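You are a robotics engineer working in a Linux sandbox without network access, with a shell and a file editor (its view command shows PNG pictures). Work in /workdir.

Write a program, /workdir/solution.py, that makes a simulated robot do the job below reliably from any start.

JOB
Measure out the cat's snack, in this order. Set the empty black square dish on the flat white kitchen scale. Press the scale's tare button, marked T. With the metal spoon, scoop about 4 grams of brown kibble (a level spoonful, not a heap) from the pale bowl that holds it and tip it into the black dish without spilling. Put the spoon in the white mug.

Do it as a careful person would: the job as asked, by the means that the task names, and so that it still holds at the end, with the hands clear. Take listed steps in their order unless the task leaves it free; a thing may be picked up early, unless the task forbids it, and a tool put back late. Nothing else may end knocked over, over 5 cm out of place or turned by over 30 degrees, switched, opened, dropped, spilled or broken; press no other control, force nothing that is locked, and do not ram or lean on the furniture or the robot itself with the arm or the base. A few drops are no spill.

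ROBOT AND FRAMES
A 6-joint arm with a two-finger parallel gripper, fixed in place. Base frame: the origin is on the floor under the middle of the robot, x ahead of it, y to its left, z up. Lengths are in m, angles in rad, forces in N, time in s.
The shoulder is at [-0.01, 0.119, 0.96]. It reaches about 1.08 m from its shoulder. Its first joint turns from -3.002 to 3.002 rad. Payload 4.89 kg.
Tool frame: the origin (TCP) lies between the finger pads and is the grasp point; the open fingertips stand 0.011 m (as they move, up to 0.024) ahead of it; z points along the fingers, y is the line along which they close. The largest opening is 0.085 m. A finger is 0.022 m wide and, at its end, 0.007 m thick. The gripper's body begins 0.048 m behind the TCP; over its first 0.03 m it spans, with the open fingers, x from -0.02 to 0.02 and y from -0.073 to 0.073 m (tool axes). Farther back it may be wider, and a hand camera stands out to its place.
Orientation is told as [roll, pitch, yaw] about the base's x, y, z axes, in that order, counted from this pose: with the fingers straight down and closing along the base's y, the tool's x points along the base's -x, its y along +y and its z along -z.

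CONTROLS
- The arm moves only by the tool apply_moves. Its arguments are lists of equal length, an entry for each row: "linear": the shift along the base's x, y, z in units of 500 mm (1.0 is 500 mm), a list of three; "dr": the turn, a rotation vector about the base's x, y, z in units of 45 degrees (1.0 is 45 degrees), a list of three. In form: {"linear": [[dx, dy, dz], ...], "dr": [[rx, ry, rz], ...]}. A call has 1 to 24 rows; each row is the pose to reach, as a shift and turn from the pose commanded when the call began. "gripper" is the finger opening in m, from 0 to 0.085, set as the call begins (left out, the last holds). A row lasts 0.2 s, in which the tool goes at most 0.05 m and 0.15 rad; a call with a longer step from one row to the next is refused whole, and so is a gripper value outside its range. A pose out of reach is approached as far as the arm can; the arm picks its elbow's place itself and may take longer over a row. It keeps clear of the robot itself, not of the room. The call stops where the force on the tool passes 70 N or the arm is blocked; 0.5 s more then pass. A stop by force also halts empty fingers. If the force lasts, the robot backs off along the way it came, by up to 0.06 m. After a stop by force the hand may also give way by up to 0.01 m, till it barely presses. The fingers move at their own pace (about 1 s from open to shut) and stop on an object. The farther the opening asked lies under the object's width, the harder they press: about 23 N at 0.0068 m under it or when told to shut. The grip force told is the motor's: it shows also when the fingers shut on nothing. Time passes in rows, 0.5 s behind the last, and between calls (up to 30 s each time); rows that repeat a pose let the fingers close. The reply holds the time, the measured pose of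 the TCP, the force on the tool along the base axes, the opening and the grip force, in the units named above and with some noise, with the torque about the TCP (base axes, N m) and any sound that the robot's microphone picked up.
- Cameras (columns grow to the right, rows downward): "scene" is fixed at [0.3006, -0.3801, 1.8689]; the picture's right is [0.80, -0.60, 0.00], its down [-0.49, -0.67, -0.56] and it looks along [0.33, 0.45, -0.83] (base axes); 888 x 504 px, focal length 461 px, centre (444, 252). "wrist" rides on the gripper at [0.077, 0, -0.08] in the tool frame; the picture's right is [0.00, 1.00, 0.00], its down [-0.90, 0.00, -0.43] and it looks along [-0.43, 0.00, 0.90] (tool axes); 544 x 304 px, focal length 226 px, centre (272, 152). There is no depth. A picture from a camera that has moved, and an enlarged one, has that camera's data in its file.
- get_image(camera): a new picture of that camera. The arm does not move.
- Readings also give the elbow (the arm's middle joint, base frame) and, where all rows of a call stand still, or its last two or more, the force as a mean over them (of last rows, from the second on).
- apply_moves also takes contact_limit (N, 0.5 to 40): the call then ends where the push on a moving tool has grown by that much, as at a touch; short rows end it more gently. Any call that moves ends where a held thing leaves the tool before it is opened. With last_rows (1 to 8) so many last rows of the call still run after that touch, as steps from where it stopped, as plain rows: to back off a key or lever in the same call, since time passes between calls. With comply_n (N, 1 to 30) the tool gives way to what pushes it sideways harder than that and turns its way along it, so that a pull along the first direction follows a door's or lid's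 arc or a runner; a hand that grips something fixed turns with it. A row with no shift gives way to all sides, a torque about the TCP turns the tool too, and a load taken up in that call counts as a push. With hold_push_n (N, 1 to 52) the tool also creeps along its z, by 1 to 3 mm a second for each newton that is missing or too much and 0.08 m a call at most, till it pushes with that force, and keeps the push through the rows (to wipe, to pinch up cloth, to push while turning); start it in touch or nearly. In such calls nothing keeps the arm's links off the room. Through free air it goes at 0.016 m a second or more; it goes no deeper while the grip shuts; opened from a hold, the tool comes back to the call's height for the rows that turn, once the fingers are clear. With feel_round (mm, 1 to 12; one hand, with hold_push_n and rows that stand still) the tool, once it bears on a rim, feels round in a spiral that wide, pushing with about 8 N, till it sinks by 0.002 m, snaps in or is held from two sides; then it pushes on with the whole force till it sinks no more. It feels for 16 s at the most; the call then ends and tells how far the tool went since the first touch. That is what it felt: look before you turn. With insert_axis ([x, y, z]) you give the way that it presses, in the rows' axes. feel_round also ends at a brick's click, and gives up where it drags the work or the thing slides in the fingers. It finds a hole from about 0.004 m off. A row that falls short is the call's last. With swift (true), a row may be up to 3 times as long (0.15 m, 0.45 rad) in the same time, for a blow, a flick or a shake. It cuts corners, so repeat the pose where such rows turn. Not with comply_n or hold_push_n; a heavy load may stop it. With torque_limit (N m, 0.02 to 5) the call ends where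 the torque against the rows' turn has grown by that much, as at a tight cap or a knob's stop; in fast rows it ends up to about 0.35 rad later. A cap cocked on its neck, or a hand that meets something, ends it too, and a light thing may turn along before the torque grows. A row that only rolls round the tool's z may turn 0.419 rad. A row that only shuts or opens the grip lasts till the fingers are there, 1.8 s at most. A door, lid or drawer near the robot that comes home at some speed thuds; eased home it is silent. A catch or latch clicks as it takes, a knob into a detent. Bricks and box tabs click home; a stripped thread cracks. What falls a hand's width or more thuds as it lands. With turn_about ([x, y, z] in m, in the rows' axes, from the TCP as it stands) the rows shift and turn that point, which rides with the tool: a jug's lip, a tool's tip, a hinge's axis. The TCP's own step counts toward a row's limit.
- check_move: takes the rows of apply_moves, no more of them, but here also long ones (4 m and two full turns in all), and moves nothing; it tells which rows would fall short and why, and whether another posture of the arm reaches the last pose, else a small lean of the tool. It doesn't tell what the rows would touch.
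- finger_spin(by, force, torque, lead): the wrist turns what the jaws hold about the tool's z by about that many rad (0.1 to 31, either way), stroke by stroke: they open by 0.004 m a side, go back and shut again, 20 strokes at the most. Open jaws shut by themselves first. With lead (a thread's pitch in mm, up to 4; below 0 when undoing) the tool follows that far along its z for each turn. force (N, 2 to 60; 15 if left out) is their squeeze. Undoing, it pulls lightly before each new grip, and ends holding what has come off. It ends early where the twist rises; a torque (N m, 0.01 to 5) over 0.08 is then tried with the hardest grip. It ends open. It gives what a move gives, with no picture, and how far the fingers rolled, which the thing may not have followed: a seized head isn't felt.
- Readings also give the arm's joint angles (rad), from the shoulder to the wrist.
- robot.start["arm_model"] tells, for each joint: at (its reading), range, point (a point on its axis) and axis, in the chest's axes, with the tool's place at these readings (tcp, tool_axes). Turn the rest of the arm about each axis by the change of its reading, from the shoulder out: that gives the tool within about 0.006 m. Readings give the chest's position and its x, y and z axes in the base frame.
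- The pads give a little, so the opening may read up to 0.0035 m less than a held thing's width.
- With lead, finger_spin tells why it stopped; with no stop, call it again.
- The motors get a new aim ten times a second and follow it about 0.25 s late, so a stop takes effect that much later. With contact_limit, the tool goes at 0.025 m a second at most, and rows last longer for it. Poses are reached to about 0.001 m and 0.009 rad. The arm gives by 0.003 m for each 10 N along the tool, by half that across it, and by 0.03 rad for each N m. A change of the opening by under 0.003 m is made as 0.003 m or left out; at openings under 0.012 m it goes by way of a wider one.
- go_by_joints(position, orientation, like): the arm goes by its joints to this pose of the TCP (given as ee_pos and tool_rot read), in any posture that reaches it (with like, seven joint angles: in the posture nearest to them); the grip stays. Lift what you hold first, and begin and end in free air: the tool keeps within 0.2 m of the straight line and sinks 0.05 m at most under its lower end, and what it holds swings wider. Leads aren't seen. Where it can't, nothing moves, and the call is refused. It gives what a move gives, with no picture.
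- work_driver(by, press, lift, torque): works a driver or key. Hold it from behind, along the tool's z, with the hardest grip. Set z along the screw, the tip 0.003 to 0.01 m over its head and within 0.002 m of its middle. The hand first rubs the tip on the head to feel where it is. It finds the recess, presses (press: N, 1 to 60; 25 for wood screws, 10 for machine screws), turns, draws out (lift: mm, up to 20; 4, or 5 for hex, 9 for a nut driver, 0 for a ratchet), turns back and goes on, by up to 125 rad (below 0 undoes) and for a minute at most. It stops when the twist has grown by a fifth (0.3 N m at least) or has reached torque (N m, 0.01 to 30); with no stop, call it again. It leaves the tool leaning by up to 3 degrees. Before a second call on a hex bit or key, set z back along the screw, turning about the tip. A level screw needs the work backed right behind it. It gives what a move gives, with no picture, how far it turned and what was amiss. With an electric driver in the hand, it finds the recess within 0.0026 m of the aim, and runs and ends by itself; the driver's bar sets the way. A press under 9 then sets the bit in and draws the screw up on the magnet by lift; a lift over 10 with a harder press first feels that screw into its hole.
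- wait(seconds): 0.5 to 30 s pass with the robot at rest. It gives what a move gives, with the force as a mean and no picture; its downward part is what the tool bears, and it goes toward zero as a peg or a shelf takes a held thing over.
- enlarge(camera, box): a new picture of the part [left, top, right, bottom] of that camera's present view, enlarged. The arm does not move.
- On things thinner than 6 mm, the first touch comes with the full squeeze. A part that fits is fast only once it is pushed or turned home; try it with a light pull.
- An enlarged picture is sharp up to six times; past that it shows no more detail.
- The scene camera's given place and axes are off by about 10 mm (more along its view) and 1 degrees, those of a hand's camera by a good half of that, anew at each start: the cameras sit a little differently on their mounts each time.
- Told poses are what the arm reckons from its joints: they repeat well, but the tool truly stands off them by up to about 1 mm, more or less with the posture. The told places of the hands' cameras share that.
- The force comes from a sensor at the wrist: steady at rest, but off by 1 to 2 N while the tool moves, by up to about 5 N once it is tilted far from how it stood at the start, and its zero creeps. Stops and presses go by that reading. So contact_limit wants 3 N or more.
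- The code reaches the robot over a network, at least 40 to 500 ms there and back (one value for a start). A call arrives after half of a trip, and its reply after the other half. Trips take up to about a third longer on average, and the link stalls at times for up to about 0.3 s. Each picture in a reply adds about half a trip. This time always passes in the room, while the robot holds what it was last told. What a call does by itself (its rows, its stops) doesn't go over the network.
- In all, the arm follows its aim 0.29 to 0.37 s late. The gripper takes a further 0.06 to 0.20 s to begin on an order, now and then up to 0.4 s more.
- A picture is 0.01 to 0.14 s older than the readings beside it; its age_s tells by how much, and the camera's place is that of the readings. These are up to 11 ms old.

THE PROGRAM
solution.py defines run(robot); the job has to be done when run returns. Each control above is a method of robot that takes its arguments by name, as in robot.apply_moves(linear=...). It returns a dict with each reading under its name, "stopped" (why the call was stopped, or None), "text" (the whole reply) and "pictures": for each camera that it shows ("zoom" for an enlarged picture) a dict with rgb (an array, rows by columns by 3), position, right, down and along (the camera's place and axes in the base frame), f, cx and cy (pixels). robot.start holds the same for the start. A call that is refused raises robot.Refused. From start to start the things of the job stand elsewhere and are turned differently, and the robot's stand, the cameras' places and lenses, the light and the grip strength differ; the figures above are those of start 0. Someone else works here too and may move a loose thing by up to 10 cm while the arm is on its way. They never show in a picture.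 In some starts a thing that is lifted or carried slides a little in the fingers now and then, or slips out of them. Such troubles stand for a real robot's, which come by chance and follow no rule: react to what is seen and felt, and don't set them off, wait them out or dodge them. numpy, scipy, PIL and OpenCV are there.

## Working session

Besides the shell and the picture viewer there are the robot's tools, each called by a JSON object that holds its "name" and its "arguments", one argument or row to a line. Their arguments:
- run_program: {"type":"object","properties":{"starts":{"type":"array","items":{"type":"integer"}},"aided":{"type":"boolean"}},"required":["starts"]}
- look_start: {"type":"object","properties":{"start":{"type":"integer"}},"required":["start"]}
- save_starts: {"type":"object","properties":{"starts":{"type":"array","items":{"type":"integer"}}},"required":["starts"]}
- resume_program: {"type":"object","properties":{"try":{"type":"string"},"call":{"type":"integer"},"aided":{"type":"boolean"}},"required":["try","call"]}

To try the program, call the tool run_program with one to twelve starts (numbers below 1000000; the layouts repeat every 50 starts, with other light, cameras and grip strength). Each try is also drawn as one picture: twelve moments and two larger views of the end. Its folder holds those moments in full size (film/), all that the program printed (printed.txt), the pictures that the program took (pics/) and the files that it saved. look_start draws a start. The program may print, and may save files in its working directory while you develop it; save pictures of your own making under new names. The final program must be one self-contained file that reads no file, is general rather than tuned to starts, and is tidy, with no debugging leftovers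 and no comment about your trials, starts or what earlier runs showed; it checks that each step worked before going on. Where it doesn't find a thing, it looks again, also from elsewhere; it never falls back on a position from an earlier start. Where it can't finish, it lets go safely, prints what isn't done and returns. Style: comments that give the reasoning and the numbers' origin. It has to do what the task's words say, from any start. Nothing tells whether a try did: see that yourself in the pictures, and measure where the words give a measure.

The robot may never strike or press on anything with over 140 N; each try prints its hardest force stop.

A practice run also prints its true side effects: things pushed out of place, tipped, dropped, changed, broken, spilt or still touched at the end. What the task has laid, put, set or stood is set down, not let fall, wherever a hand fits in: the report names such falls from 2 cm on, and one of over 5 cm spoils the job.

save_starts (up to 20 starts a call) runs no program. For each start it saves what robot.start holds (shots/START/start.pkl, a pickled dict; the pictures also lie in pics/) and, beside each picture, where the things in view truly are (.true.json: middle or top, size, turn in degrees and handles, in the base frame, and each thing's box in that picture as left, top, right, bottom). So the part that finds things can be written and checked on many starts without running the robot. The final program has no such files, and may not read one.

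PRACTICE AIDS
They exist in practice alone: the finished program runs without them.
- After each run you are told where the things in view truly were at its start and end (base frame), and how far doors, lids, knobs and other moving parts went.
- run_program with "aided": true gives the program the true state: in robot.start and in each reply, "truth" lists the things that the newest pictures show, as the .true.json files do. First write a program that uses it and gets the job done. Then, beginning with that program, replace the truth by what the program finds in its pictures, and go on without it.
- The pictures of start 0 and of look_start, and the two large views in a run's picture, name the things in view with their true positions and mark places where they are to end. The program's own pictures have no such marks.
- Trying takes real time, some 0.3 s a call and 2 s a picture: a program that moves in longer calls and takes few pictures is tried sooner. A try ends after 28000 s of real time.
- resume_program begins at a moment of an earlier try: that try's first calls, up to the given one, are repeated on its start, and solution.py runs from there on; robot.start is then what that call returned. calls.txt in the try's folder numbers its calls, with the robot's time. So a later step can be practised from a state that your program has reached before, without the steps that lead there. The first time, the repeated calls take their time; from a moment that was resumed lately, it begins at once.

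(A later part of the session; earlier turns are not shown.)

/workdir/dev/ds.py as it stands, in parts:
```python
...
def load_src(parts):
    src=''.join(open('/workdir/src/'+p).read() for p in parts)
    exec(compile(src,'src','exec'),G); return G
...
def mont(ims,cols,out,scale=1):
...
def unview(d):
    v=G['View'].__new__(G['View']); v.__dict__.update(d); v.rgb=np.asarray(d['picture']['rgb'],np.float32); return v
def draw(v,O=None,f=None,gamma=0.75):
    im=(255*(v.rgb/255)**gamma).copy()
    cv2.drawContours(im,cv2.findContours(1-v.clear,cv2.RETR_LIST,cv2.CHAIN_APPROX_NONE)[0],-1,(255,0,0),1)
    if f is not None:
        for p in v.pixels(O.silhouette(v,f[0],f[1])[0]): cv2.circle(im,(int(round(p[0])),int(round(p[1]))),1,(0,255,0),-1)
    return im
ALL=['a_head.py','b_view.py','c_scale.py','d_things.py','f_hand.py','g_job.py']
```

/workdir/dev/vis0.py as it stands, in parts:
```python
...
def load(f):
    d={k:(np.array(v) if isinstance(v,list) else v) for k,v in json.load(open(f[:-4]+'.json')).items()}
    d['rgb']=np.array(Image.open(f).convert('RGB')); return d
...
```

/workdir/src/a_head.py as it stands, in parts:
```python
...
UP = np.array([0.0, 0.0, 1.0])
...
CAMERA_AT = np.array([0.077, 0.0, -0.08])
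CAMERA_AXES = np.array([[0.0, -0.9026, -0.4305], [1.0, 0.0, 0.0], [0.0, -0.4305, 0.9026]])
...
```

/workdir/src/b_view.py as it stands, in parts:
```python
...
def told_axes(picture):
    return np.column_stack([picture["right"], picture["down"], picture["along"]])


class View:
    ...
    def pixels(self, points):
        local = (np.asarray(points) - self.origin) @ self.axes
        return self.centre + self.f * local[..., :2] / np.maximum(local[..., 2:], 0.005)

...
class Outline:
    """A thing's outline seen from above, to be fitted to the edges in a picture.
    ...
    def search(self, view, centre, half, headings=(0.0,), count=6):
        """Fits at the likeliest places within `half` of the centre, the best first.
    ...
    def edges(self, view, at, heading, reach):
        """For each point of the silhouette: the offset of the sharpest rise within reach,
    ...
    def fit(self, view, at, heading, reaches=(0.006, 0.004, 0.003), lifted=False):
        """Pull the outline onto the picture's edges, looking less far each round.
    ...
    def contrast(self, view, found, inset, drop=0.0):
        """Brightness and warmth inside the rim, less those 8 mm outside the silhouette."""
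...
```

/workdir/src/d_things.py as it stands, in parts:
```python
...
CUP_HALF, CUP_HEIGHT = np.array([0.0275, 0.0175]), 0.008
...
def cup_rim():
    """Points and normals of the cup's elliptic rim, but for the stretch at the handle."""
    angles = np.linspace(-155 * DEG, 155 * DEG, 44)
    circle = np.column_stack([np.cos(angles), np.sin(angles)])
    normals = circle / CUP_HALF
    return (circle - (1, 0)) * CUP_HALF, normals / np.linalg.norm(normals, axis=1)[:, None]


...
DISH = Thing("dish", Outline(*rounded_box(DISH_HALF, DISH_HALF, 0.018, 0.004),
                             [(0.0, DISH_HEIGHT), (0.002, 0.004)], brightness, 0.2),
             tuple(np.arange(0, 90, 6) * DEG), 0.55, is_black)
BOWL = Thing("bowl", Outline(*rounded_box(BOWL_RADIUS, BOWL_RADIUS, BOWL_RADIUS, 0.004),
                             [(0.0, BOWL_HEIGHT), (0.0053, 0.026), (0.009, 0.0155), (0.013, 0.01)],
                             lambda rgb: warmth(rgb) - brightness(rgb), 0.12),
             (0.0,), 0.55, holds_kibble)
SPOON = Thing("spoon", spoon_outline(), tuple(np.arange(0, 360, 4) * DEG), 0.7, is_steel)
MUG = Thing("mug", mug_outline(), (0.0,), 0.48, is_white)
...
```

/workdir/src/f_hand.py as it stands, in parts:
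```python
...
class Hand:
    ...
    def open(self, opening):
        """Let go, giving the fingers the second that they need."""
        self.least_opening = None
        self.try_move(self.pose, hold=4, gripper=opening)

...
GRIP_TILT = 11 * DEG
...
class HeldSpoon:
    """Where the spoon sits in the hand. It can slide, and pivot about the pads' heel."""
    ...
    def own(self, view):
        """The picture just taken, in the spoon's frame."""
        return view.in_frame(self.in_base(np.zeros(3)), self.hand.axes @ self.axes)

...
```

```bash
cd /workdir && cat dev/trace.py dev/ds.py dev/t7.py; ls dev runs runs/016_start16 runs/016_start1; cat runs/016_start16/printed.txt; tail -60 runs/016_start16/trace.txt
```

```text
# ---- development tracing (not part of the final program)
import pickle as _pk, traceback as _tb
_LOG = []
_T = [0.0]
def _short(x):
    if isinstance(x, Found): return "(%.4f %.4f %.4f h%.1f s%.2f)" % (*x.at, x.heading / DEG, x.score)
    if isinstance(x, np.ndarray): return str(x.round(4).tolist())
    return str(x)
_run0, _note0, _count0, _meas0, _mouth0 = run, Hand._note, count_pieces, HeldSpoon.measure, Job.mug_mouth
_F = open("trace.txt", "w")
def _p(*a): print("%6.1f" % _T[0], *a, file=_F, flush=True)
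def _note1(self, reply):
    _T[0] = reply["t"]
    if reply.get("stopped"): _p("   stop:", reply["stopped"][:90], np.round(reply["ee_pos"], 4), np.round(reply["contact_force"], 1))
    _note0(self, reply)
Hand._note = _note1
def _count1(views):
    n = _count0(views); _LOG.append(dict(tag="count", n=n, views=[dict(v.__dict__, rgb=None) for v in views])); _p("count", n); _N.append(n); return n
_N = []
count_pieces = _count1
def _meas1(self, view):
    f = CUP.fit(self.own(view), np.zeros(3), 0.0, (0.006, 0.003, 0.002), lifted=True)
    ok = _meas0(self, view); _p("seat s%.2f tilt %.1f len %.1f (%.1f) aside %.1f open %.4f" % (f.score, self.tilt / DEG, self.length * 1e3, self.first_length * 1e3, self.aside * 1e3, self.hand.opening), ok); return ok
HeldSpoon.measure = _meas1
_M = []
def _mouth1(self, view, mug):
    m = _mouth0(self, view, mug); _M.append(m)
    if len(_M) > 1: _p("mouth change", [round(float(np.mean(np.abs(m - _M[-2]) > t)), 3) for t in (0.1, 0.2, 0.3)])
    return m
Job.mug_mouth = _mouth1
def _wrap(cls, name):
    f = getattr(cls, name)
    def g(self, *a, **k):
        r = f(self, *a, **k)
        if name == "spot": _LOG.append(dict(tag="spot", thing=a[0].name, view=dict(a[1].__dict__, rgb=None), guess=a[2], half=a[3], found=r and tuple(r)))
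        _p(name, *[x.name if isinstance(x, Thing) else _short(x) for x in a if isinstance(x, (Thing, float))], "->", _short(r))
        if name == "get_bearings": _p(self.hand.mount.round(4), _short(self.scale), {k: [_short(x) for x in v] for k, v in self.last_seen.items()})
        if name == "shut_on": _p("  opening", self.opening, self.at)
        return r
    setattr(cls, name, g)
for _n in ("spot", "read_display", "scale_stands", "get_bearings"): _wrap(Kitchen, _n)
for _n in ("scoop", "tare", "put_spoon_in_mug", "free_hand"): _wrap(Job, _n)
_wrap(Hand, "shut_on")
def run(robot):
    try: _run0(robot)
    finally:
        print("counts", _N); _pk.dump(_LOG, open("log.pkl", "wb"))
import pickle,glob,numpy as np,cv2,sys,os
G={}
def load_src(parts):
    src=''.join(open('/workdir/src/'+p).read() for p in parts)
    exec(compile(src,'src','exec'),G); return G
def datasets():
    out={}
    for f in sorted(glob.glob('/workdir/runs/01[34]_start*/data.pkl')):
        out[int(f.split('start')[1].split('/')[0])]=pickle.load(open(f,'rb'))
    return dict(sorted(out.items()))
def truth(e,name):
    for t in e['truth']:
        if t['name']==name: return t
def mont(ims,cols,out,scale=1):
    h=max(i.shape[0] for i in ims); w=max(i.shape[1] for i in ims)
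    rows=(len(ims)+cols-1)//cols
    M=np.zeros((rows*h,cols*w,3),np.uint8)
    for k,i in enumerate(ims):
        if i.ndim==2: i=np.dstack([i]*3)
        M[k//cols*h:k//cols*h+i.shape[0],k%cols*w:k%cols*w+i.shape[1]]=np.clip(i,0,255)
    if scale!=1: M=cv2.resize(M,None,fx=scale,fy=scale,interpolation=cv2.INTER_AREA if scale<1 else cv2.INTER_CUBIC)
    cv2.imwrite('/workdir/view/'+out+'.png',M[...,::-1])
class FakeHand:
    def __init__(s,e): s.at=e['at']; s.axes=e['axes']; s.opening=e['opening']; s.held_points=None
def view(e,mount):
    return G['View'](e['pic'],mount,G['Hand'].blockers(FakeHand(e)))
def unview(d):
    v=G['View'].__new__(G['View']); v.__dict__.update(d); v.rgb=np.asarray(d['picture']['rgb'],np.float32); return v
def draw(v,O=None,f=None,gamma=0.75):
    im=(255*(v.rgb/255)**gamma).copy()
    cv2.drawContours(im,cv2.findContours(1-v.clear,cv2.RETR_LIST,cv2.CHAIN_APPROX_NONE)[0],-1,(255,0,0),1)
    if f is not None:
        for p in v.pixels(O.silhouette(v,f[0],f[1])[0]): cv2.circle(im,(int(round(p[0])),int(round(p[1]))),1,(0,255,0),-1)
    return im
ALL=['a_head.py','b_view.py','c_scale.py','d_things.py','f_hand.py','g_job.py']
from ds import *
load_src(ALL); globals().update(G)
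L=pickle.load(open('/workdir/runs/016_start1/log.pkl','rb'))
TH={t.name:t for t in (DISH,BOWL,SPOON,MUG)}
ims=[]
for e in L[:12]:
    v=unview(e['view']); t=TH[e['thing']]
    if e['found'] is None:
        F=t.outline.search(v,e['guess'],e['half'],t.headings); print(e['thing'],[(f.at.round(3),round(f.score,2),t.colour_test(t.outline,v,f)) for f in F[:2]])
    ims.append(draw(v,t.outline,e['found']))
mont(ims,3,'a')
dev:
cal0.py
collect.py
ds.py
font.py
geo.py
gmont.py
lib0.py
m4.npy
mont.py
summ.py
t1.py
t2.py
t3.py
t4.py
t5.py
t6.py
t6b.py
t7.py
trace.py
tri.py
vis0.py

runs:
003_start0
004_start4
005_start4
006_start4
007_start4
008_start4
009_start4
010_start16
011_start12
012_start12
013_start1
013_start2
014_start10
014_start13
014_start17
014_start18
014_start3
014_start5
014_start6
014_start7
014_start8
014_start9
015_start1
015_start16
015_start7
016_start1
016_start16

runs/016_start1:
calls.txt
film
film.png
log.pkl
pics
printed.txt
solution.py
trace.txt

runs/016_start16:
calls.txt
film
film.png
log.pkl
pics
printed.txt
solution.py
trace.txt
Looking again: the held thing slipped out.
Looking again: the spoon sits badly in the fingers.
Looking again: the held thing slipped out.
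Looking again: the spoon has shifted in the fingers.
Looking again: the bowl is not where it was.
Looking again: the bowl is not where it was.
Looking again: the bowl is not where it was.
Looking again: the bowl is not where it was.
Looking again: the bowl is not where it was.
Looking again: the bowl is not where it was.
Looking again: the bowl is not where it was.
Looking again: the bowl is not where it was.
Stopping: too many setbacks.
Not done: measuring out 4 g of kibble; putting the spoon in the mug. The scale last showed 0 g.
counts []
 578.0 seat s0.93 tilt 7.1 len 91.9 (90.9) aside -0.7 open 0.0092 True
 578.0 spot bowl 0.13 -> None
 580.0 seat s0.91 tilt 8.4 len 92.0 (90.9) aside -0.7 open 0.0092 True
 580.0 spot bowl 0.13 -> None
 581.9 seat s0.84 tilt 6.4 len 92.2 (90.9) aside -0.6 open 0.0092 True
 581.9 spot bowl 0.13 -> None
 595.4    stop: stopped in row 9: the force on the tool changed by as much as was asked; the commanded pos [0.5571 0.3743 0.9362] [1.  0.  0.8]
 599.4 free_hand -> None
 605.0 spot dish 0.15 -> (0.6668 -0.3096 0.9287 h0.5 s0.61)
 609.1 spot bowl 0.15 -> (0.6279 0.0394 0.9107 h-0.0 s1.00)
 613.3 spot mug 0.15 -> (0.8247 0.2889 0.9107 h-0.0 s0.75)
 616.8 spot spoon 0.15 -> (0.5530 0.3697 0.9107 h51.7 s0.84)
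 625.4 spot spoon 0.02 -> (0.5534 0.3690 0.9107 h52.3 s0.88)
 629.7    stop: stopped in row 6: the force on the tool changed by as much as was asked; the commanded pos [0.5564 0.3728 0.9355] [ 0.9 -0.1  1.1]
 632.5 shut_on 0.005 0.013 -> True
 632.5   opening 0.0092 [0.5563 0.3728 0.9358]
 634.5 seat s1.00 tilt 9.3 len 91.3 (90.9) aside -0.2 open 0.0092 True
 644.0 seat s0.86 tilt 8.9 len 88.7 (90.9) aside -0.5 open 0.0092 True
 644.0 spot bowl 0.13 -> None
 645.9 seat s0.84 tilt 9.5 len 89.0 (90.9) aside -0.7 open 0.0092 True
 645.9 spot bowl 0.13 -> None
 647.8 seat s0.86 tilt 7.5 len 89.5 (90.9) aside -0.6 open 0.0092 True
 647.8 spot bowl 0.13 -> None
 661.3    stop: stopped in row 8: the force on the tool changed by as much as was asked; the commanded pos [0.5565 0.3729 0.9365] [1.1 0.  0.9]
 665.4 free_hand -> None
 671.0 spot dish 0.15 -> (0.6668 -0.3123 0.9287 h-0.5 s0.66)
 675.1 spot bowl 0.15 -> (0.6277 0.0396 0.9107 h-0.0 s1.00)
 679.2 spot mug 0.15 -> (0.8252 0.2894 0.9107 h-0.0 s0.82)
 682.7 spot spoon 0.15 -> (0.5501 0.3653 0.9107 h51.5 s0.79)
 691.5 spot spoon 0.02 -> (0.5507 0.3649 0.9107 h51.7 s0.85)
 695.7    stop: stopped in row 6: the force on the tool changed by as much as was asked; the commanded pos [0.5539 0.3685 0.9356] [ 1.1 -0.1  0.7]
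 698.0 shut_on 0.005 0.013 -> True
 698.0   opening 0.0092 [0.5538 0.3685 0.9359]
 700.0 seat s1.00 tilt 9.1 len 91.2 (90.9) aside -0.3 open 0.0092 True
 709.4 seat s0.91 tilt 7.0 len 91.6 (90.9) aside -0.4 open 0.0092 True
 709.4 spot bowl 0.13 -> None
 711.4 seat s0.91 tilt 8.1 len 91.6 (90.9) aside -0.5 open 0.0092 True
 711.4 spot bowl 0.13 -> None
 713.3 seat s0.89 tilt 7.7 len 91.7 (90.9) aside -0.5 open 0.0092 True
 713.3 spot bowl 0.13 -> None
 726.9    stop: stopped in row 9: the force on the tool changed by as much as was asked; the commanded pos [0.5536 0.369  0.936 ] [ 0.6 -0.3  0.8]
 730.5 free_hand -> None
 736.1 spot dish 0.15 -> (0.6666 -0.3126 0.9287 h0.4 s0.61)
 740.2 spot bowl 0.15 -> (0.6277 0.0395 0.9107 h-0.0 s1.00)
 744.4 spot mug 0.15 -> (0.8249 0.2888 0.9107 h-0.0 s0.75)
 747.9 spot spoon 0.15 -> (0.5501 0.3655 0.9107 h51.6 s0.83)
 756.4 spot spoon 0.02 -> (0.5511 0.3649 0.9107 h52.0 s0.88)
 760.6    stop: stopped in row 6: the force on the tool changed by as much as was asked; the commanded pos [0.5543 0.3686 0.9356] [ 1.2 -0.3  0.7]
 763.4 shut_on 0.005 0.013 -> True
 763.4   opening 0.0092 [0.5542 0.3686 0.9359]
 765.4 seat s1.00 tilt 9.1 len 90.9 (90.9) aside -0.1 open 0.0092 True
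 774.9 seat s0.93 tilt 7.1 len 91.4 (90.9) aside -0.2 open 0.0092 True
 774.9 spot bowl 0.13 -> None
 776.9 seat s0.91 tilt 7.7 len 91.3 (90.9) aside -0.3 open 0.0092 True
 776.9 spot bowl 0.13 -> None
 778.9 seat s0.91 tilt 9.4 len 86.2 (90.9) aside -0.6 open 0.0092 True
 778.9 spot bowl 0.13 -> None
 792.2    stop: stopped in row 8: the force on the tool changed by as much as was asked; the commanded pos [0.5539 0.3685 0.9379] [ 1.1 -0.1  0.7]
 796.2 free_hand -> None
 799.4 free_hand -> None
```

```bash
cd /workdir && head -75 runs/016_start16/trace.txt
```

```text
  30.5 get_bearings -> None
  30.5 [ 0.004   0.0011 -0.0069 -0.0012 -0.0023  0.0079] (0.5635 -0.3105 0.9287 h0.1 s0.89) {'dish': ['[0.611, -0.1456, 0.9107]', '[0.611, -0.1469, 0.9107]'], 'bowl': ['[0.6277, 0.0388, 0.9107]'], 'spoon': ['[0.5771, 0.3839, 0.9107]'], 'mug': []}
  37.6 spot dish 0.15 -> (0.6110 -0.1444 0.9107 h10.1 s1.00)
  41.1 spot bowl 0.15 -> (0.6277 0.0394 0.9107 h-0.0 s1.00)
  47.4 spot dish 0.02 -> (0.6105 -0.1436 0.9107 h10.3 s0.85)
  53.8 shut_on 0.0012 0.008 -> True
  53.8   opening 0.0029 [ 0.5623 -0.1523  0.9579]
  55.5    stop: stopped in row 3: the held thing left the tool; the commanded pose is now the measured one [ 0.5622 -0.1522  0.9875] [ 0.3 -0.1 -0.8]
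  58.9 free_hand -> None
  63.5 spot dish 0.15 -> (0.6103 -0.1443 0.9107 h10.2 s1.00)
  67.0 spot bowl 0.15 -> (0.6277 0.0397 0.9107 h-0.0 s1.00)
  73.3 spot dish 0.02 -> (0.6095 -0.1431 0.9107 h10.1 s0.84)
  78.8 shut_on 0.0012 0.008 -> True
  78.8   opening 0.0029 [ 0.561  -0.1523  0.9583]
  83.6 scale_stands -> True
  86.7    stop: stopped in row 8: the force on the tool changed by as much as was asked; the commanded pos [ 0.6189 -0.3105  0.9762] [ 0.5 -0.2  0.8]
  94.8 scale_stands -> True
  97.7 spot dish 0.15 -> (0.6667 -0.3096 0.9287 h0.6 s0.58)
 100.7 scale_stands -> True
 100.7 read_display -> 35
 106.7 scale_stands -> True
 110.5    stop: stopped in row 11: the force on the tool changed by as much as was asked; the commanded po [ 0.5639 -0.3656  0.953 ] [0.3 0.2 2.3]
 114.5 scale_stands -> True
 114.5 read_display -> 0
 114.5 tare -> None
 119.2 spot bowl 0.15 -> (0.6277 0.0394 0.9107 h-0.0 s1.00)
 123.3 spot mug 0.15 -> None
 126.9 spot mug 0.15 -> None
 130.3 spot mug 0.15 -> None
 133.7 spot mug 0.15 -> None
 137.2 spot mug 0.15 -> None
 140.7 spot mug 0.15 -> (0.8252 0.2884 0.9107 h-0.0 s0.70)
 143.6 spot mug 0.04 -> (0.8252 0.2893 0.9107 h-0.0 s0.80)
 147.1 spot spoon 0.15 -> (0.5774 0.3850 0.9107 h54.6 s0.89)
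 155.5 spot spoon 0.02 -> (0.5777 0.3844 0.9107 h54.7 s0.92)
 159.8    stop: stopped in row 6: the force on the tool changed by as much as was asked; the commanded pos [0.5804 0.388  0.9357] [1.  0.2 1.3]
 162.6 shut_on 0.005 0.013 -> True
 162.6   opening 0.0097 [0.5803 0.388  0.936 ]
 164.6 seat s0.93 tilt 24.6 len 88.7 (90.9) aside 0.5 open 0.0055 False
 166.0    stop: stopped in row 1: the held thing left the tool; the commanded pose is now the measured one [0.5803 0.3883 0.9586] [ 0.7 -0.1 -0.4]
 169.6 free_hand -> None
 175.1 spot dish 0.15 -> (0.6666 -0.3113 0.9287 h-0.3 s0.78)
 179.3 spot bowl 0.15 -> (0.6279 0.0395 0.9107 h-0.0 s1.00)
 183.5 spot mug 0.15 -> (0.8251 0.2889 0.9107 h0.0 s0.77)
 187.0 spot spoon 0.15 -> (0.5758 0.3829 0.9107 h54.5 s0.92)
 195.6 spot spoon 0.02 -> (0.5761 0.3825 0.9107 h54.3 s0.88)
 199.8    stop: stopped in row 6: the force on the tool changed by as much as was asked; the commanded pos [0.5785 0.3863 0.9356] [0.8 0.4 0.6]
 202.0 shut_on 0.005 0.013 -> True
 202.0   opening 0.0092 [0.5785 0.3862 0.9359]
 204.0 seat s0.84 tilt 8.7 len 91.7 (90.9) aside -0.1 open 0.0092 True
 206.2    stop: stopped in row 4: the held thing left the tool; the commanded pose is now the measured one [0.5795 0.3845 1.0083] [ 0.6  0.  -0.4]
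 209.6 free_hand -> None
 215.2 spot dish 0.15 -> (0.6666 -0.3100 0.9287 h1.2 s0.66)
 219.4 spot bowl 0.15 -> (0.6277 0.0396 0.9107 h-0.0 s1.00)
 223.5 spot mug 0.15 -> (0.8249 0.2895 0.9107 h-0.0 s0.75)
 227.0 spot spoon 0.15 -> (0.5715 0.3757 0.9107 h55.1 s0.94)
 235.6 spot spoon 0.02 -> (0.5715 0.3753 0.9107 h55.3 s0.94)
 240.0    stop: stopped in row 7: the force on the tool changed by as much as was asked; the commanded pos [0.5741 0.3788 0.9355] [1.1 0.2 0.5]
 242.2 shut_on 0.005 0.013 -> True
 242.2   opening 0.0092 [0.5742 0.3787 0.9358]
 244.2 seat s1.00 tilt 8.6 len 91.6 (90.9) aside -0.2 open 0.0092 True
 253.5 seat s0.91 tilt 9.9 len 82.4 (90.9) aside -2.4 open 0.0084 False
 266.7    stop: stopped in row 8: the force on the tool changed by as much as was asked; the commanded pos [0.5744 0.3795 0.9389] [ 0.6 -0.5  3.2]
 270.8 free_hand -> None
 276.4 spot dish 0.15 -> (0.6664 -0.3125 0.9287 h0.4 s0.55)
 280.5 spot bowl 0.15 -> (0.6277 0.0394 0.9107 h-0.0 s1.00)
 284.6 spot mug 0.15 -> (0.8251 0.2893 0.9107 h-0.0 s0.77)
 288.2 spot spoon 0.15 -> (0.5556 0.3761 0.9107 h51.6 s0.83)
 296.4 spot spoon 0.02 -> (0.5560 0.3758 0.9107 h51.8 s0.92)
 300.7    stop: stopped in row 7: the force on the tool changed by as much as was asked; the commanded pos [0.5583 0.3793 0.9355] [ 0.7 -0.2  0.8]
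 302.8 shut_on 0.005 0.013 -> True
 302.8   opening 0.0092 [0.5589 0.3802 0.936 ]
 304.8 seat s1.00 tilt 9.1 len 90.8 (90.9) aside -0.7 open 0.0092 True
 314.3 seat s0.91 tilt 7.1 len 91.3 (90.9) aside -0.8 open 0.0092 True
 314.3 spot bowl 0.13 -> None
```

```bash
cd /workdir/dev && cat > t8.py <<'E'
from ds import *
load_src(ALL); globals().update(G)
L=pickle.load(open('/workdir/runs/016_start16/log.pkl','rb'))
TH={t.name:t for t in (DISH,BOWL,SPOON,MUG)}
ims=[]
for i,e in enumerate(L):
    if e['tag']!='spot' or e['thing']!='mug': continue
    v=unview(e['view']); t=TH[e['thing']]
    F=t.outline.search(v,np.r_[e['guess'][:2],0.9107],e['half'],t.headings); print(i,e['thing'],e['guess'].round(3),e['found'] is not None,[(f.at.round(3),round(f.score,2),t.colour_test(t.outline,v,f)) for f in F[:2]])
    ims.append(draw(v,t.outline,e['found']))
mont(ims[:12],3,'a')
E
python t8.py
```

```text
8 mug [ 0.624 -0.311  0.   ] False [(array([ 0.658, -0.297,  0.911]), np.float64(0.38), np.False_), (array([ 0.658, -0.326,  0.911]), np.float64(0.38), np.False_)]
9 mug [ 0.624 -0.111  0.   ] False [(array([ 0.723, -0.139,  0.911]), np.float64(0.55), np.False_), (array([ 0.606, -0.007,  0.911]), np.float64(0.41), np.True_)]
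10 mug [0.624 0.089 0.   ] False [(array([0.612, 0.065, 0.911]), np.float64(0.44), np.True_), (array([0.768, 0.105, 0.911]), np.float64(0.42), np.False_)]
11 mug [0.624 0.289 0.   ] False [(array([0.689, 0.442, 0.911]), np.float64(0.33), np.False_), (array([0.656, 0.426, 0.911]), np.float64(0.3), np.False_)]
12 mug [0.624 0.489 0.   ] False [(array([0.772, 0.546, 0.911]), np.float64(0.55), np.False_), (array([0.701, 0.553, 0.911]), np.float64(0.41), np.False_)]
13 mug [0.784 0.389 0.   ] True [(array([0.825, 0.288, 0.911]), np.float64(0.7), np.True_), (array([0.685, 0.537, 0.911]), np.float64(0.38), np.False_)]
14 mug [0.825 0.288 0.911] True [(array([0.825, 0.289, 0.911]), np.float64(0.8), np.True_), (array([0.789, 0.247, 0.911]), np.float64(0.3), np.True_)]
19 mug [0.825 0.289 0.911] True [(array([0.825, 0.289, 0.911]), np.float64(0.78), np.True_), (array([0.783, 0.173, 0.911]), np.float64(0.4), np.False_)]
24 mug [0.825 0.289 0.911] True [(array([0.825, 0.29 , 0.911]), np.float64(0.72), np.True_), (array([0.83 , 0.156, 0.911]), np.float64(0.42), np.False_)]
29 mug [0.825 0.289 0.911] True [(array([0.825, 0.289, 0.911]), np.float64(0.77), np.True_), (array([0.794, 0.214, 0.911]), np.float64(0.38), np.False_)]
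37 mug [0.825 0.289 0.911] True [(array([0.825, 0.29 , 0.911]), np.float64(0.8), np.True_), (array([0.807, 0.407, 0.911]), np.float64(0.37), np.False_)]
45 mug [0.824 0.29  0.911] True [(array([0.825, 0.289, 0.911]), np.float64(0.72), np.True_), (array([0.795, 0.214, 0.911]), np.float64(0.4), np.False_)]
53 mug [0.825 0.289 0.911] True [(array([0.825, 0.289, 0.911]), np.float64(0.76), np.True_), (array([0.795, 0.213, 0.911]), np.float64(0.41), np.False_)]
61 mug [0.825 0.289 0.911] True [(array([0.825, 0.29 , 0.911]), np.float64(0.83), np.True_), (array([0.775, 0.413, 0.911]), np.float64(0.42), np.False_)]
69 mug [0.825 0.29  0.911] True [(array([0.825, 0.289, 0.911]), np.float64(0.76), np.True_), (array([0.786, 0.171, 0.911]), np.float64(0.38), np.False_)]
77 mug [0.825 0.289 0.911] True [(array([0.825, 0.289, 0.911]), np.float64(0.82), np.True_), (array([0.847, 0.441, 0.911]), np.float64(0.41), np.False_)]
85 mug [0.825 0.289 0.911] True [(array([0.825, 0.289, 0.911]), np.float64(0.75), np.True_), (array([0.793, 0.213, 0.911]), np.float64(0.38), np.False_)]
```

```bash
cd /workdir/dev && cat > t8.py <<'E'
from ds import *
load_src(ALL); globals().update(G)
L=pickle.load(open('/workdir/runs/016_start16/log.pkl','rb'))
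TH={t.name:t for t in (DISH,BOWL,SPOON,MUG)}
ims=[]
n=0
for i,e in enumerate(L):
    if e['tag']!='spot' or e['thing']!='dish' or e['found'] is None or e['found'][0][2]<0.92: continue
    v=unview(e['view']); t=TH[e['thing']]
    f=e['found']
    pts,nm,off,sharp,seen=t.outline.edges(v,f[0],f[1],0.004)
    im=cv2.resize((255*(v.rgb/255)**0.6),None,fx=4,fy=4,interpolation=cv2.INTER_CUBIC)
    for p,q,s,se,o in zip(v.pixels(pts),v.pixels(pts+nm*off[:,None]),sharp,seen,off):
        cv2.circle(im,tuple(((p+0.5)*4).astype(int)),2,(0,255,0),-1)
        cv2.circle(im,tuple(((q+0.5)*4).astype(int)),2,(255,0,0) if s else (0,0,255),-1)
    c=(v.pixels(f[0]+0.03*UP)*4).astype(int)
    ims.append(im[max(c[1]-300,0):c[1]+300,c[0]-320:c[0]+320]); print(f)
    n+=1
    if n==4: break
mont(ims,2,'a')
E
python t8.py
```

```text
(array([ 0.66673453, -0.30957246,  0.92867933]), np.float64(0.00970470304661822), np.float64(0.5760869565217391))
(array([ 0.66663606, -0.31127141,  0.92867933]), np.float64(-0.0049371544847165326), np.float64(0.782608695652174))
(array([ 0.66663133, -0.31004139,  0.92867933]), np.float64(0.021265866300520714), np.float64(0.6630434782608695))
(array([ 0.66644015, -0.31254931,  0.92867933]), np.float64(0.006298279053501691), np.float64(0.5543478260869565))
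```

View /workdir/view/a.png

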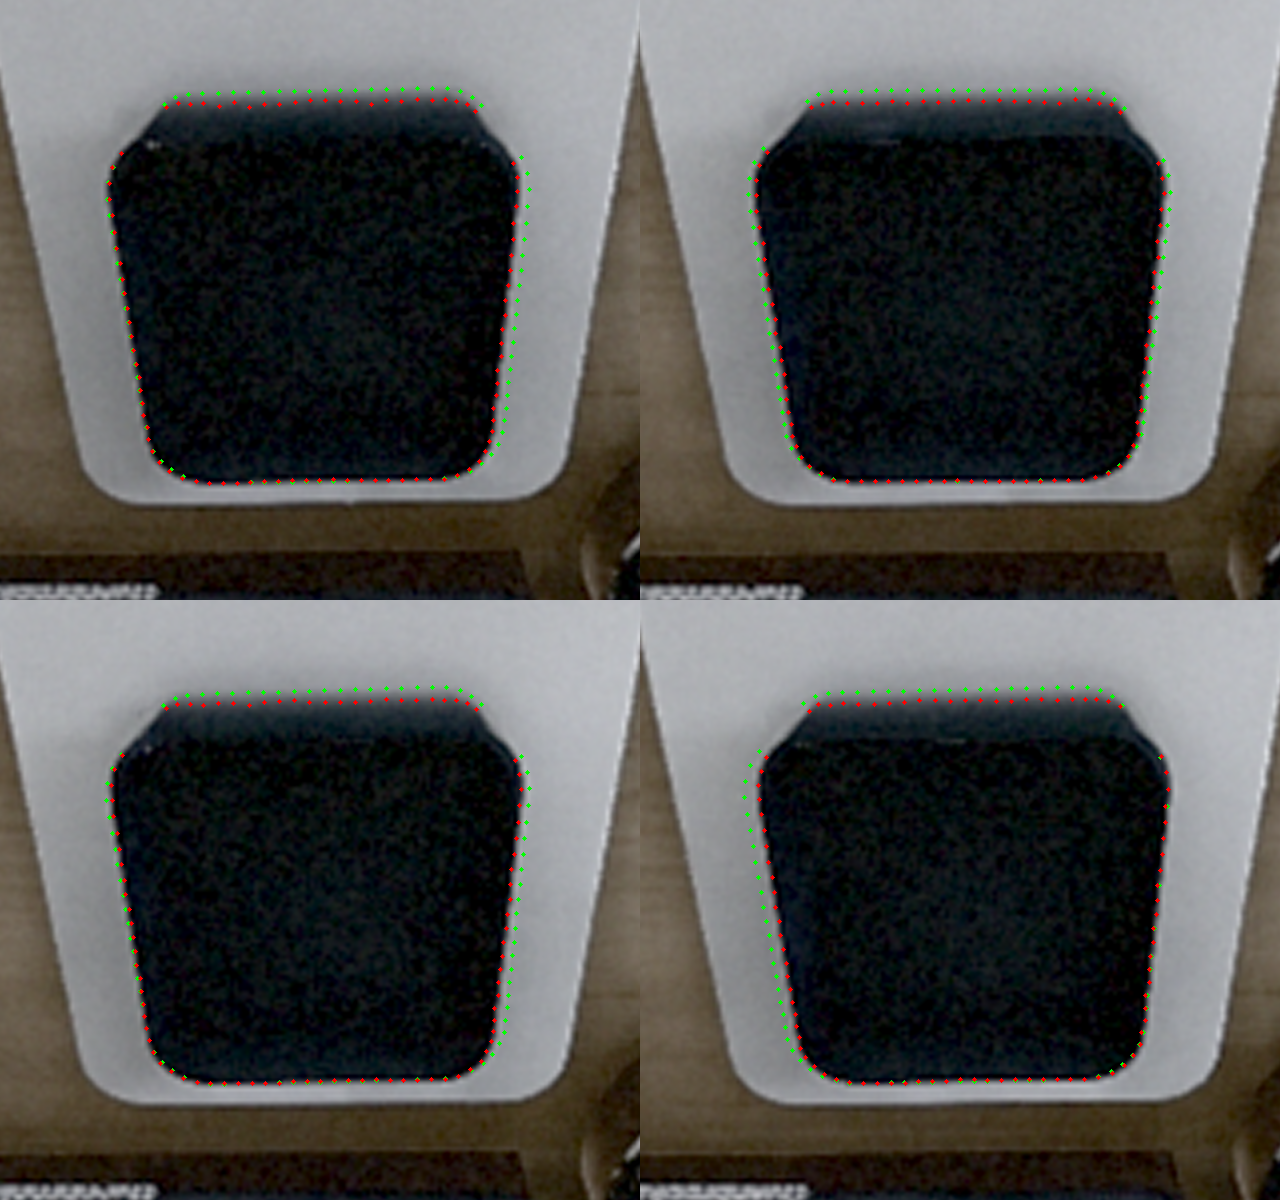

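```bash
cd /workdir && for r in runs/01[0-4]_*; do echo "== $r: $(grep -ci 'left the' $r/printed.txt $r/calls.txt | tr '\n' ' ') $(tail -1 $r/calls.txt | cut -c1-60)"; done; sed -n 1,200p dev/collect.py; grep "^ *[0-9.]* seat" runs/016_start1/trace.txt | awk '{print $1,$3,$5,$7,$10,$12}' | tr '\n' ';'
```

```text
== runs/010_start16: runs/010_start16/printed.txt:0 runs/010_start16/calls.txt:0  74 139.4 s apply_moves
== runs/011_start12: runs/011_start12/printed.txt:0 runs/011_start12/calls.txt:0  79 133.9 s apply_moves
== runs/012_start12: runs/012_start12/printed.txt:0 runs/012_start12/calls.txt:0  149 264.6 s apply_moves
== runs/013_start1: runs/013_start1/printed.txt:0 runs/013_start1/calls.txt:0  39 49.2 s wait
== runs/013_start2: runs/013_start2/printed.txt:0 runs/013_start2/calls.txt:0  39 57.8 s wait
== runs/014_start10: runs/014_start10/printed.txt:0 runs/014_start10/calls.txt:0  37 47.8 s apply_moves
== runs/014_start13: runs/014_start13/printed.txt:0 runs/014_start13/calls.txt:0  39 58.1 s wait
== runs/014_start17: runs/014_start17/printed.txt:0 runs/014_start17/calls.txt:0  39 48.1 s wait
== runs/014_start18: runs/014_start18/printed.txt:0 runs/014_start18/calls.txt:0  39 45.4 s wait
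== runs/014_start3: runs/014_start3/printed.txt:0 runs/014_start3/calls.txt:0  39 52.7 s wait
== runs/014_start5: runs/014_start5/printed.txt:0 runs/014_start5/calls.txt:0  39 54.8 s wait
== runs/014_start6: runs/014_start6/printed.txt:0 runs/014_start6/calls.txt:0  39 52.6 s wait
== runs/014_start7: runs/014_start7/printed.txt:0 runs/014_start7/calls.txt:0  39 50.7 s wait
== runs/014_start8: runs/014_start8/printed.txt:0 runs/014_start8/calls.txt:0  37 45.2 s apply_moves
== runs/014_start9: runs/014_start9/printed.txt:0 runs/014_start9/calls.txt:0  39 49.0 s wait
import pickle
def run(robot):
    hand=Hand(robot); log=[]
    T={x['name']:x for x in robot.start['truth']}
    def keep(tag,v):
        hand.wait(0.5) if tag in('dish','bowl','spoon','mug') else None
        log.append(dict(tag=tag,pic=v.picture,at=hand.at,axes=hand.axes,opening=hand.opening,truth=hand.reply['truth'])); return v
    scale=None
    for y in (0.35,0.05,-0.28):
        hand.travel([0.54,y,1.19],np.pi,5*DEG); v=keep('survey',hand.look())
        scale=scale or find_scale(v,np.array([0.62,y,USUAL_WORKTOP+SCALE_HEIGHT]),0.25)
    print(scale); S=[]
    for h,t,px,d in [(180,0,(272,90),.19),(180,0,(420,110),.27),(255,25,(330,130),.22),(255,-20,(272,60),.19),(180,20,(140,70),.24),(105,25,(220,60),.2),(105,-20,(272,140),.21)]:
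        hand.aim_camera(scale.at,px,d,h*DEG,t*DEG); v=keep('cal',hand.look()); f=find_scale(v,scale.at,0.09)
        if f: S.append((v,f))
    hand.mount,scale,w=solve_mount(S); print(len(S),hand.mount.round(4),scale,w,T['kitchen scale tare button']['centre'])
    hand.travel([scale.at[0]+.03,scale.at[1],1.12],np.pi)
    for tag,n in [('dish','feeder dish'),('bowl','cat bowl'),('spoon','dessert spoon')]:
        c=np.array(T[n]['centre']); hand.aim_camera(c,(272,95),0.22); keep(tag,hand.look())
    hand.travel([scale.at[0]+0.08,0.33,1.17],np.pi,25*DEG); keep('mug',hand.look())
    c=np.array(T['mug']['centre']); c[2]=1.006
    hand.aim_camera(c,(272,120),0.2,np.pi,15*DEG); keep('mug',hand.look())
    hand.aim_camera(c,(150,120),0.22,np.pi,15*DEG); keep('mug',hand.look())
    pickle.dump(dict(log=log,mount=hand.mount,scale=tuple(scale)),open('data.pkl','wb'))
98.3 s0.80 9.8 86.9 0.0 0.0094;105.0 s0.91 8.1 87.1 -0.1 0.0094;106.4 s0.82 9.5 87.2 -0.3 0.0094;107.7 s0.91 8.2 87.4 -0.3 0.0094;148.8 s0.80 10.1 86.8 0.2 0.0094;155.5 s0.93 8.3 87.2 -0.0 0.0094;156.8 s0.84 9.6 87.1 -0.3 0.0094;158.2 s0.89 8.2 87.2 -0.1 0.0094;198.9 s0.80 10.0 86.9 0.4 0.0094;205.6 s0.84 8.5 87.2 0.2 0.0094;206.9 s0.86 9.9 87.1 -0.1 0.0094;208.3 s0.91 8.3 87.2 0.2 0.0094;249.7 s0.82 10.1 86.9 0.5 0.0094;256.4 s0.82 8.6 87.3 0.3 0.0094;257.8 s0.86 9.8 87.3 0.1 0.0094;259.1 s0.82 9.0 87.4 0.2 0.0094;300.5 s0.80 10.1 86.5 0.3 0.0094;307.1 s0.91 8.5 86.9 -0.0 0.0094;308.5 s0.91 9.6 86.9 -0.1 0.0094;309.8 s1.00 8.1 87.2 -0.1 0.0094;351.9 s0.82 10.3 87.3 0.6 0.0094;358.6 s0.93 8.7 87.5 0.4 0.0094;359.9 s0.84 10.0 87.7 0.2 0.0094;361.2 s0.82 8.4 87.6 0.2 0.0094;402.0 s0.80 9.9 87.0 0.4 0.0094;408.7 s0.86 8.2 87.3 0.1 0.0094;410.0 s0.86 9.7 87.4 -0.2 0.0094;411.4 s0.89 8.1 87.3 0.1 0.0094;453.2 s0.82 10.0 86.7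 0.3 0.0094;459.9 s0.86 7.9 87.0 0.1 0.0094;461.2 s0.84 9.4 87.0 -0.2 0.0094;462.6 s0.89 8.3 87.1 0.0 0.0094;503.4 s0.82 10.3 87.1 0.5 0.0094;510.0 s0.77 8.7 87.6 0.3 0.0094;511.4 s0.89 10.0 87.4 0.1 0.0094;512.8 s0.82 8.2 87.7 0.2 0.0094;553.5 s0.82 10.0 86.9 0.5 0.0094;560.2 s0.82 8.9 87.3 0.2 0.0094;561.6 s0.93 9.4 87.2 0.1 0.0094;562.9 s0.91 8.2 87.7 -0.0 0.0094;603.8 s0.82 10.3 86.6 0.6 0.0094;610.5 s0.84 8.8 87.1 0.3 0.0094;611.9 s0.89 10.3 86.9 0.1 0.0094;613.2 s0.80 8.7 87.1 0.1 0.0094;655.1 s0.82 10.1 86.5 0.1 0.0094;661.7 s0.93 8.1 87.0 -0.1 0.0094;663.1 s0.82 9.4 86.8 -0.2 0.0094;664.4 s0.93 7.9 87.1 -0.2 0.0094;
```

```bash
cd /workdir && grep "^ *[0-9.]* seat" runs/016_start16/trace.txt | awk '{print $1,$3,$5,$7,$10,$12}' | tr '\n' ';'; python - <<'E'
import json,glob
f=sorted(glob.glob('shots/1/pics/*scene*.true.json'))[0]
for t in json.load(open(f)) if isinstance(json.load(open(f)),list) else json.load(open(f)).get('things',[]): print(t)
E
```

```text
164.6 s0.93 24.6 88.7 0.5 0.0055;204.0 s0.84 8.7 91.7 -0.1 0.0092;244.2 s1.00 8.6 91.6 -0.2 0.0092;253.5 s0.91 9.9 82.4 -2.4 0.0084;304.8 s1.00 9.1 90.8 -0.7 0.0092;314.3 s0.91 7.1 91.3 -0.8 0.0092;316.2 s0.93 8.9 91.4 -0.9 0.0092;318.2 s0.95 6.3 91.7 -0.8 0.0092;370.9 s1.00 8.8 91.1 -0.1 0.0092;380.4 s0.89 6.4 92.0 -0.3 0.0092;382.3 s0.93 8.6 91.6 -0.4 0.0092;384.2 s0.89 7.1 91.5 -0.3 0.0092;436.9 s1.00 8.8 91.6 -0.2 0.0092;446.4 s0.91 7.2 92.2 -0.3 0.0092;448.4 s0.91 8.9 92.2 -0.6 0.0092;450.3 s0.86 7.2 92.0 -0.3 0.0092;502.6 s1.00 9.1 91.3 -0.9 0.0092;512.0 s0.91 7.3 91.9 -0.9 0.0092;514.0 s0.89 8.6 91.9 -1.0 0.0092;515.9 s0.93 6.4 92.1 -0.8 0.0092;568.5 s1.00 8.9 91.2 -0.5 0.0092;578.0 s0.93 7.1 91.9 -0.7 0.0092;580.0 s0.91 8.4 92.0 -0.7 0.0092;581.9 s0.84 6.4 92.2 -0.6 0.0092;634.5 s1.00 9.3 91.3 -0.2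 0.0092;644.0 s0.86 8.9 88.7 -0.5 0.0092;645.9 s0.84 9.5 89.0 -0.7 0.0092;647.8 s0.86 7.5 89.5 -0.6 0.0092;700.0 s1.00 9.1 91.2 -0.3 0.0092;709.4 s0.91 7.0 91.6 -0.4 0.0092;711.4 s0.91 8.1 91.6 -0.5 0.0092;713.3 s0.89 7.7 91.7 -0.5 0.0092;765.4 s1.00 9.1 90.9 -0.1 0.0092;774.9 s0.93 7.1 91.4 -0.2 0.0092;776.9 s0.91 7.7 91.3 -0.3 0.0092;778.9 s0.91 9.4 86.2 -0.6 0.0092;{'name': 'feeder dish', 'centre': [0.524, -0.095, 0.932], 'size': [0.1, 0.102, 0.044], 'yaw': 81.0, 'tilt': 0, 'foot_top_z': [0.91, 0.954], 'box': [389, 191, 439, 240]}
{'name': 'kitchen scale pan', 'top': [0.618, -0.31, 0.928], 'size': [0.146, 0.14], 'yaw': -90.0}
{'name': 'kitchen scale tare button', 'centre': [0.514, -0.365, 0.929], 'handles': [[0.514, -0.365, 0.931]], 'moves': 'slides', 'axis': [0.0, 0.0, -1.0], 'now': -0.0, 'shut_open': [0.0, 0.002], 'box': [391, 132, 398, 138]}
{'name': 'dessert spoon', 'centre': [0.529, 0.37, 0.914], 'size': [0.034, 0.179, 0.008], 'yaw': 33.0, 'tilt': 0, 'foot_top_z': [0.91, 0.918], 'box': [433, 389, 516, 463]}
{'name': 'cat bowl', 'centre': [0.593, 0.082, 0.932], 'size': [0.132, 0.129, 0.043], 'yaw': -85.0, 'tilt': 0, 'foot_top_z': [0.91, 0.953], 'box': [366, 256, 433, 316]}
{'name': 'mug', 'centre': [0.766, 0.274, 0.96], 'size': [0.117, 0.078, 0.092], 'yaw': -120.0, 'tilt': 0, 'foot_top_z': [0.914, 1.006], 'handles': [[0.74, 0.229, 0.966]], 'box': [288, 363, 346, 438]}
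{'name': 'kettle lid', 'centre': [0.818, 0.118, 1.125], 'handles': [[0.828, 0.105, 1.148]], 'moves': 'turns', 'axis': [-0.82, -0.57, 0.0], 'pivot': [0.785, 0.166, 1.125], 'now': -0.0, 'shut_open': [0.0, 82.0], 'box': [242, 247, 291, 311]}
{'name': 'frother lid', 'centre': [0.735, -0.15, 1.098], 'size': [0.102, 0.102, 0.026], 'yaw': -110.0, 'tilt': 0, 'foot_top_z': [1.085, 1.111], 'handles': [[0.735, -0.15, 1.107]], 'box': [271, 149, 324, 187]}
{'name': 'kettle', 'centre': [0.802, 0.141, 1.024], 'size': [0.219, 0.156, 0.196], 'yaw': 125.0, 'tilt': 0, 'foot_top_z': [0.926, 1.122], 'handles': [[0.749, 0.218, 1.039]], 'box': [241, 249, 332, 371]}
{'name': 'frothing jug', 'centre': [0.743, -0.128, 1.022], 'size': [0.147, 0.1, 0.125], 'yaw': -110.0, 'tilt': 0, 'foot_top_z': [0.96, 1.085], 'handles': [[0.765, -0.068, 1.03]], 'box': [275, 167, 336, 231]}
{'name': 'milk frother start button', 'centre': [0.677, -0.129, 0.941], 'handles': [[0.675, -0.128, 0.941]], 'moves': 'slides', 'axis': [0.94, -0.34, 0.0], 'now': -0.0, 'shut_open': [0.0, 0.002]}
{'name': 'kettle base', 'centre': [0.82, 0.115, 0.921], 'size': [0.179, 0.179, 0.023], 'yaw': 125.0, 'tilt': 0, 'foot_top_z': [0.91, 0.933], 'box': [246, 294, 337, 381]}
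{'name': 'milk frother', 'centre': [0.735, -0.15, 0.939], 'size': [0.122, 0.122, 0.058], 'yaw': -110.0, 'tilt': 0, 'foot_top_z': [0.91, 0.968], 'box': [286, 194, 345, 243]}
```

```bash
cd /workdir/dev && cat > t8.py <<'E'
from ds import *
load_src(ALL); globals().update(G)
ims=[]
for r in ('016_start1','016_start16'):
  L=pickle.load(open(f'/workdir/runs/{r}/log.pkl','rb'))
  n=0
  for i,e in enumerate(L):
    if e['tag']!='spot' or e['thing']!='bowl' or e['half']!=0.13: continue
    v=unview(e['view']); t=BOWL
    F=t.outline.search(v,np.r_[e['guess'][:2],0.9107],e['half'],t.headings)
    print([(f.at.round(3),round(f.score,2)) for f in F[:3]])
    for inset in (0.045,0.035,0.03,0.025):
        print('   ',inset,np.percentile(t.outline.contrast(v,F[0],inset,0.032)[1],[50,75,90]).round(2),len(t.outline.contrast(v,F[0],inset,0.032)[1]))
    ims.append(draw(v,t.outline,F[0])); n+=1
    if n==2: break
mont(ims,2,'a')
E
python t8.py
```

```text
[(array([0.593, 0.081, 0.911]), np.float64(1.0)), (array([0.486, 0.129, 0.911]), np.float64(0.29)), (array([0.461, 0.143, 0.911]), 0.0)]
    0.045 [-0.25 -0.2  -0.12] 100
    0.035 [0.18 0.74 0.97] 16
    0.03 [0.66 0.93 1.09] 36
    0.025 [0.36 0.84 1.09] 46
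[(array([0.593, 0.081, 0.911]), np.float64(1.0)), (array([0.501, 0.17 , 0.911]), np.float64(0.39)), (array([0.497, 0.147, 0.911]), np.float64(0.29))]
    0.045 [-0.29 -0.25 -0.24] 100
    0.035 [-0.27 -0.25 -0.16] 100
    0.03 [0.74 0.8  0.8 ] 8
    0.025 [0.57 0.91 1.04] 23
[(array([0.628, 0.04 , 0.911]), np.float64(1.0)), (array([0.72 , 0.005, 0.911]), np.float64(0.37)), (array([0.494, 0.114, 0.911]), np.float64(0.27))]
    0.045 [-0.25 -0.16 -0.09] 100
    0.035 [0.7  0.97 1.16] 10
    0.03 [0.72 0.87 1.02] 37
    0.025 [0.59 0.85 0.96] 47
[(array([0.628, 0.04 , 0.911]), np.float64(1.0)), (array([ 0.752, -0.015,  0.911]), np.float64(0.43)), (array([0.538, 0.13 , 0.911]), np.float64(0.31))]
    0.045 [-0.28 -0.24 -0.11] 100
    0.035 [-0.26 -0.2   0.03] 100
    0.03 [0.57 0.79 0.93] 6
    0.025 [0.44 0.77 0.92] 25
```

View /workdir/view/a.png

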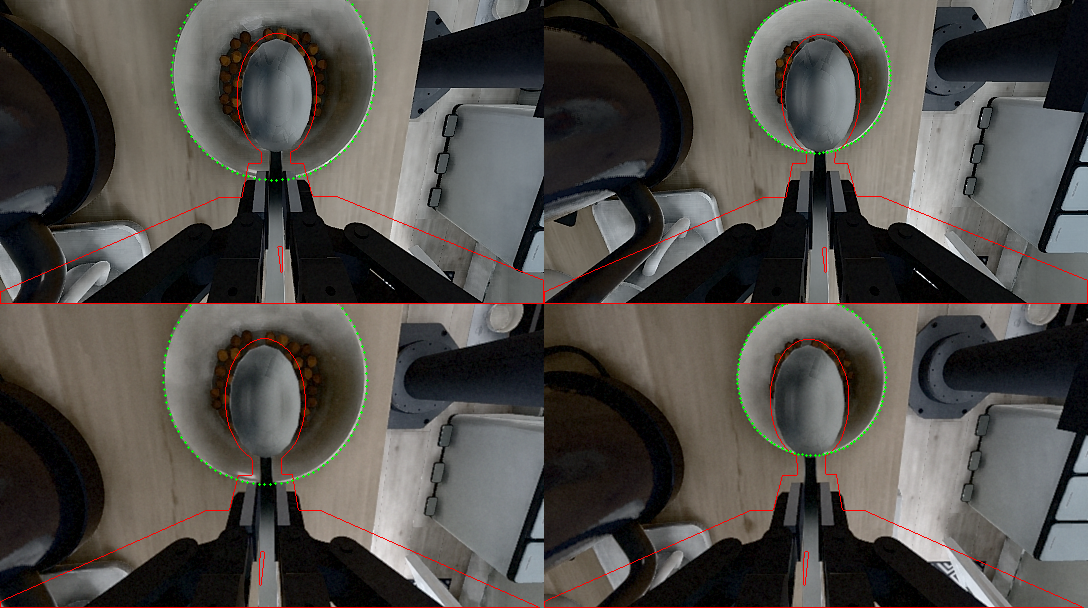

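```bash
cd /workdir/dev && cat > t9.py <<'E'
from ds import *
load_src(ALL); globals().update(G)
import types
feats={'warmth':(warmth,0.07),
 'lin r-b':(lambda c:(c[...,0]-c[...,2])/100,0.04),
 'lin -b':(lambda c:-c[...,2]/100,0.04),
 'log60':(lambda c:np.log(c[...,0]+60)-np.log(c[...,2]+60),0.04),
 'r-2b':(lambda c:(c[...,0]-1.5*c[...,2])/100,0.04)}
for r,ln in (('016_start1',None),('016_start16',None)):
  L=pickle.load(open(f'/workdir/runs/{r}/log.pkl','rb'))
  E=[e for e in L if e['tag']=='spot' and e['thing']=='bowl' and e['half']==0.13][:9]
  for name,(f,st) in feats.items():
    O=Outline(*cup_rim(),[(0.0,CUP_HEIGHT)],f,st); out=[]
    for e in E:
        v=unview(e['view']); v.clear=np.ones_like(v.clear); p=v.picture
        axes=told_axes(p)@CAMERA_AXES.T; at=np.asarray(p['position'])-axes@CAMERA_AT
        s=HeldSpoon.__new__(HeldSpoon); s.hand=types.SimpleNamespace(at=at,axes=axes); s.tilt=GRIP_TILT; s.aside=0; s.length=0.087 if r[-2:]=='t1' else 0.091
        g=O.fit(s.own(v),np.zeros(3),0.0,(0.006,0.003,0.002),lifted=True)
        out.append('%.1f/%.1f(%.2f)'%(g.at[2]*1e3,g.at[0]*1e3,g.score))
    print(r[-2:],name,' '.join(out))
E
python t9.py
```

```text
t1 warmth 2.9/0.0(0.91) 1.5/0.0(0.82) 2.9/0.3(0.93) 2.8/0.1(0.93) 0.9/0.2(0.84) 2.7/0.1(0.91) 2.6/0.2(0.86) 1.1/0.1(0.84) 2.8/0.1(0.91)
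t1 lin r-b 1.6/0.2(0.84) 1.4/0.0(0.86) 2.1/0.4(0.91) 1.8/0.3(0.86) 0.8/0.1(0.86) 1.7/0.3(0.91) 1.4/0.3(0.86) 1.3/0.1(0.89) 1.5/0.3(0.86)
t1 lin -b 2.0/-0.1(0.95) 2.5/-0.3(0.80) 2.2/-0.2(0.98) 1.7/-0.1(1.00) 2.3/-0.3(0.80) 1.9/-0.1(1.00) 2.4/-0.1(0.95) 2.1/-0.2(0.73) 2.3/-0.1(0.95)
t1 log60 2.3/0.1(0.89) 1.4/0.1(0.84) 2.7/0.3(0.91) 2.5/0.2(0.91) 1.0/0.1(0.82) 2.3/0.2(0.84) 2.4/0.3(0.86) 1.3/0.1(0.86) 2.4/0.2(0.89)
t1 r-2b 1.8/-0.0(0.98) 2.6/-0.4(0.84) 2.0/-0.1(1.00) 1.8/-0.1(1.00) 2.3/-0.3(0.77) 1.9/-0.1(1.00) 2.0/-0.0(0.98) 2.4/-0.2(0.80) 2.1/-0.0(0.98)
16 warmth 4.3/0.1(0.93) 2.0/0.2(0.93) 5.0/0.5(0.95) 5.1/0.9(0.93) 2.8/0.4(0.93) 5.3/0.8(0.89) 4.0/1.0(0.93) 2.5/0.9(0.93) 4.4/0.8(0.86)
16 lin r-b 3.6/0.4(0.93) 2.1/-0.0(0.98) 4.9/1.0(0.82) 5.0/1.1(0.77) 2.7/0.4(0.95) 2.9/0.2(0.77) 3.3/0.9(0.82) 2.4/0.7(0.93) 2.6/0.8(0.75)
16 lin -b 2.3/-0.2(1.00) 3.4/-0.6(0.77) 2.3/-0.3(1.00) 2.5/-0.0(1.00) 3.5/-0.2(0.77) 2.4/0.1(1.00) 2.3/0.6(1.00) 3.2/0.4(0.80) 2.6/0.5(1.00)
16 log60 4.1/0.3(0.93) 2.0/0.1(0.93) 5.0/0.7(0.89) 5.3/1.1(0.80) 2.7/0.3(0.93) 4.7/0.7(0.84) 3.9/1.1(0.86) 2.5/0.7(0.91) 3.8/0.9(0.75)
16 r-2b 2.5/-0.2(1.00) 3.4/-0.5(0.82) 2.3/-0.2(1.00) 2.4/0.0(1.00) 3.1/-0.1(0.84) 2.4/0.1(1.00) 2.4/0.6(1.00) 3.4/0.3(0.82) 2.5/0.6(1.00)
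```

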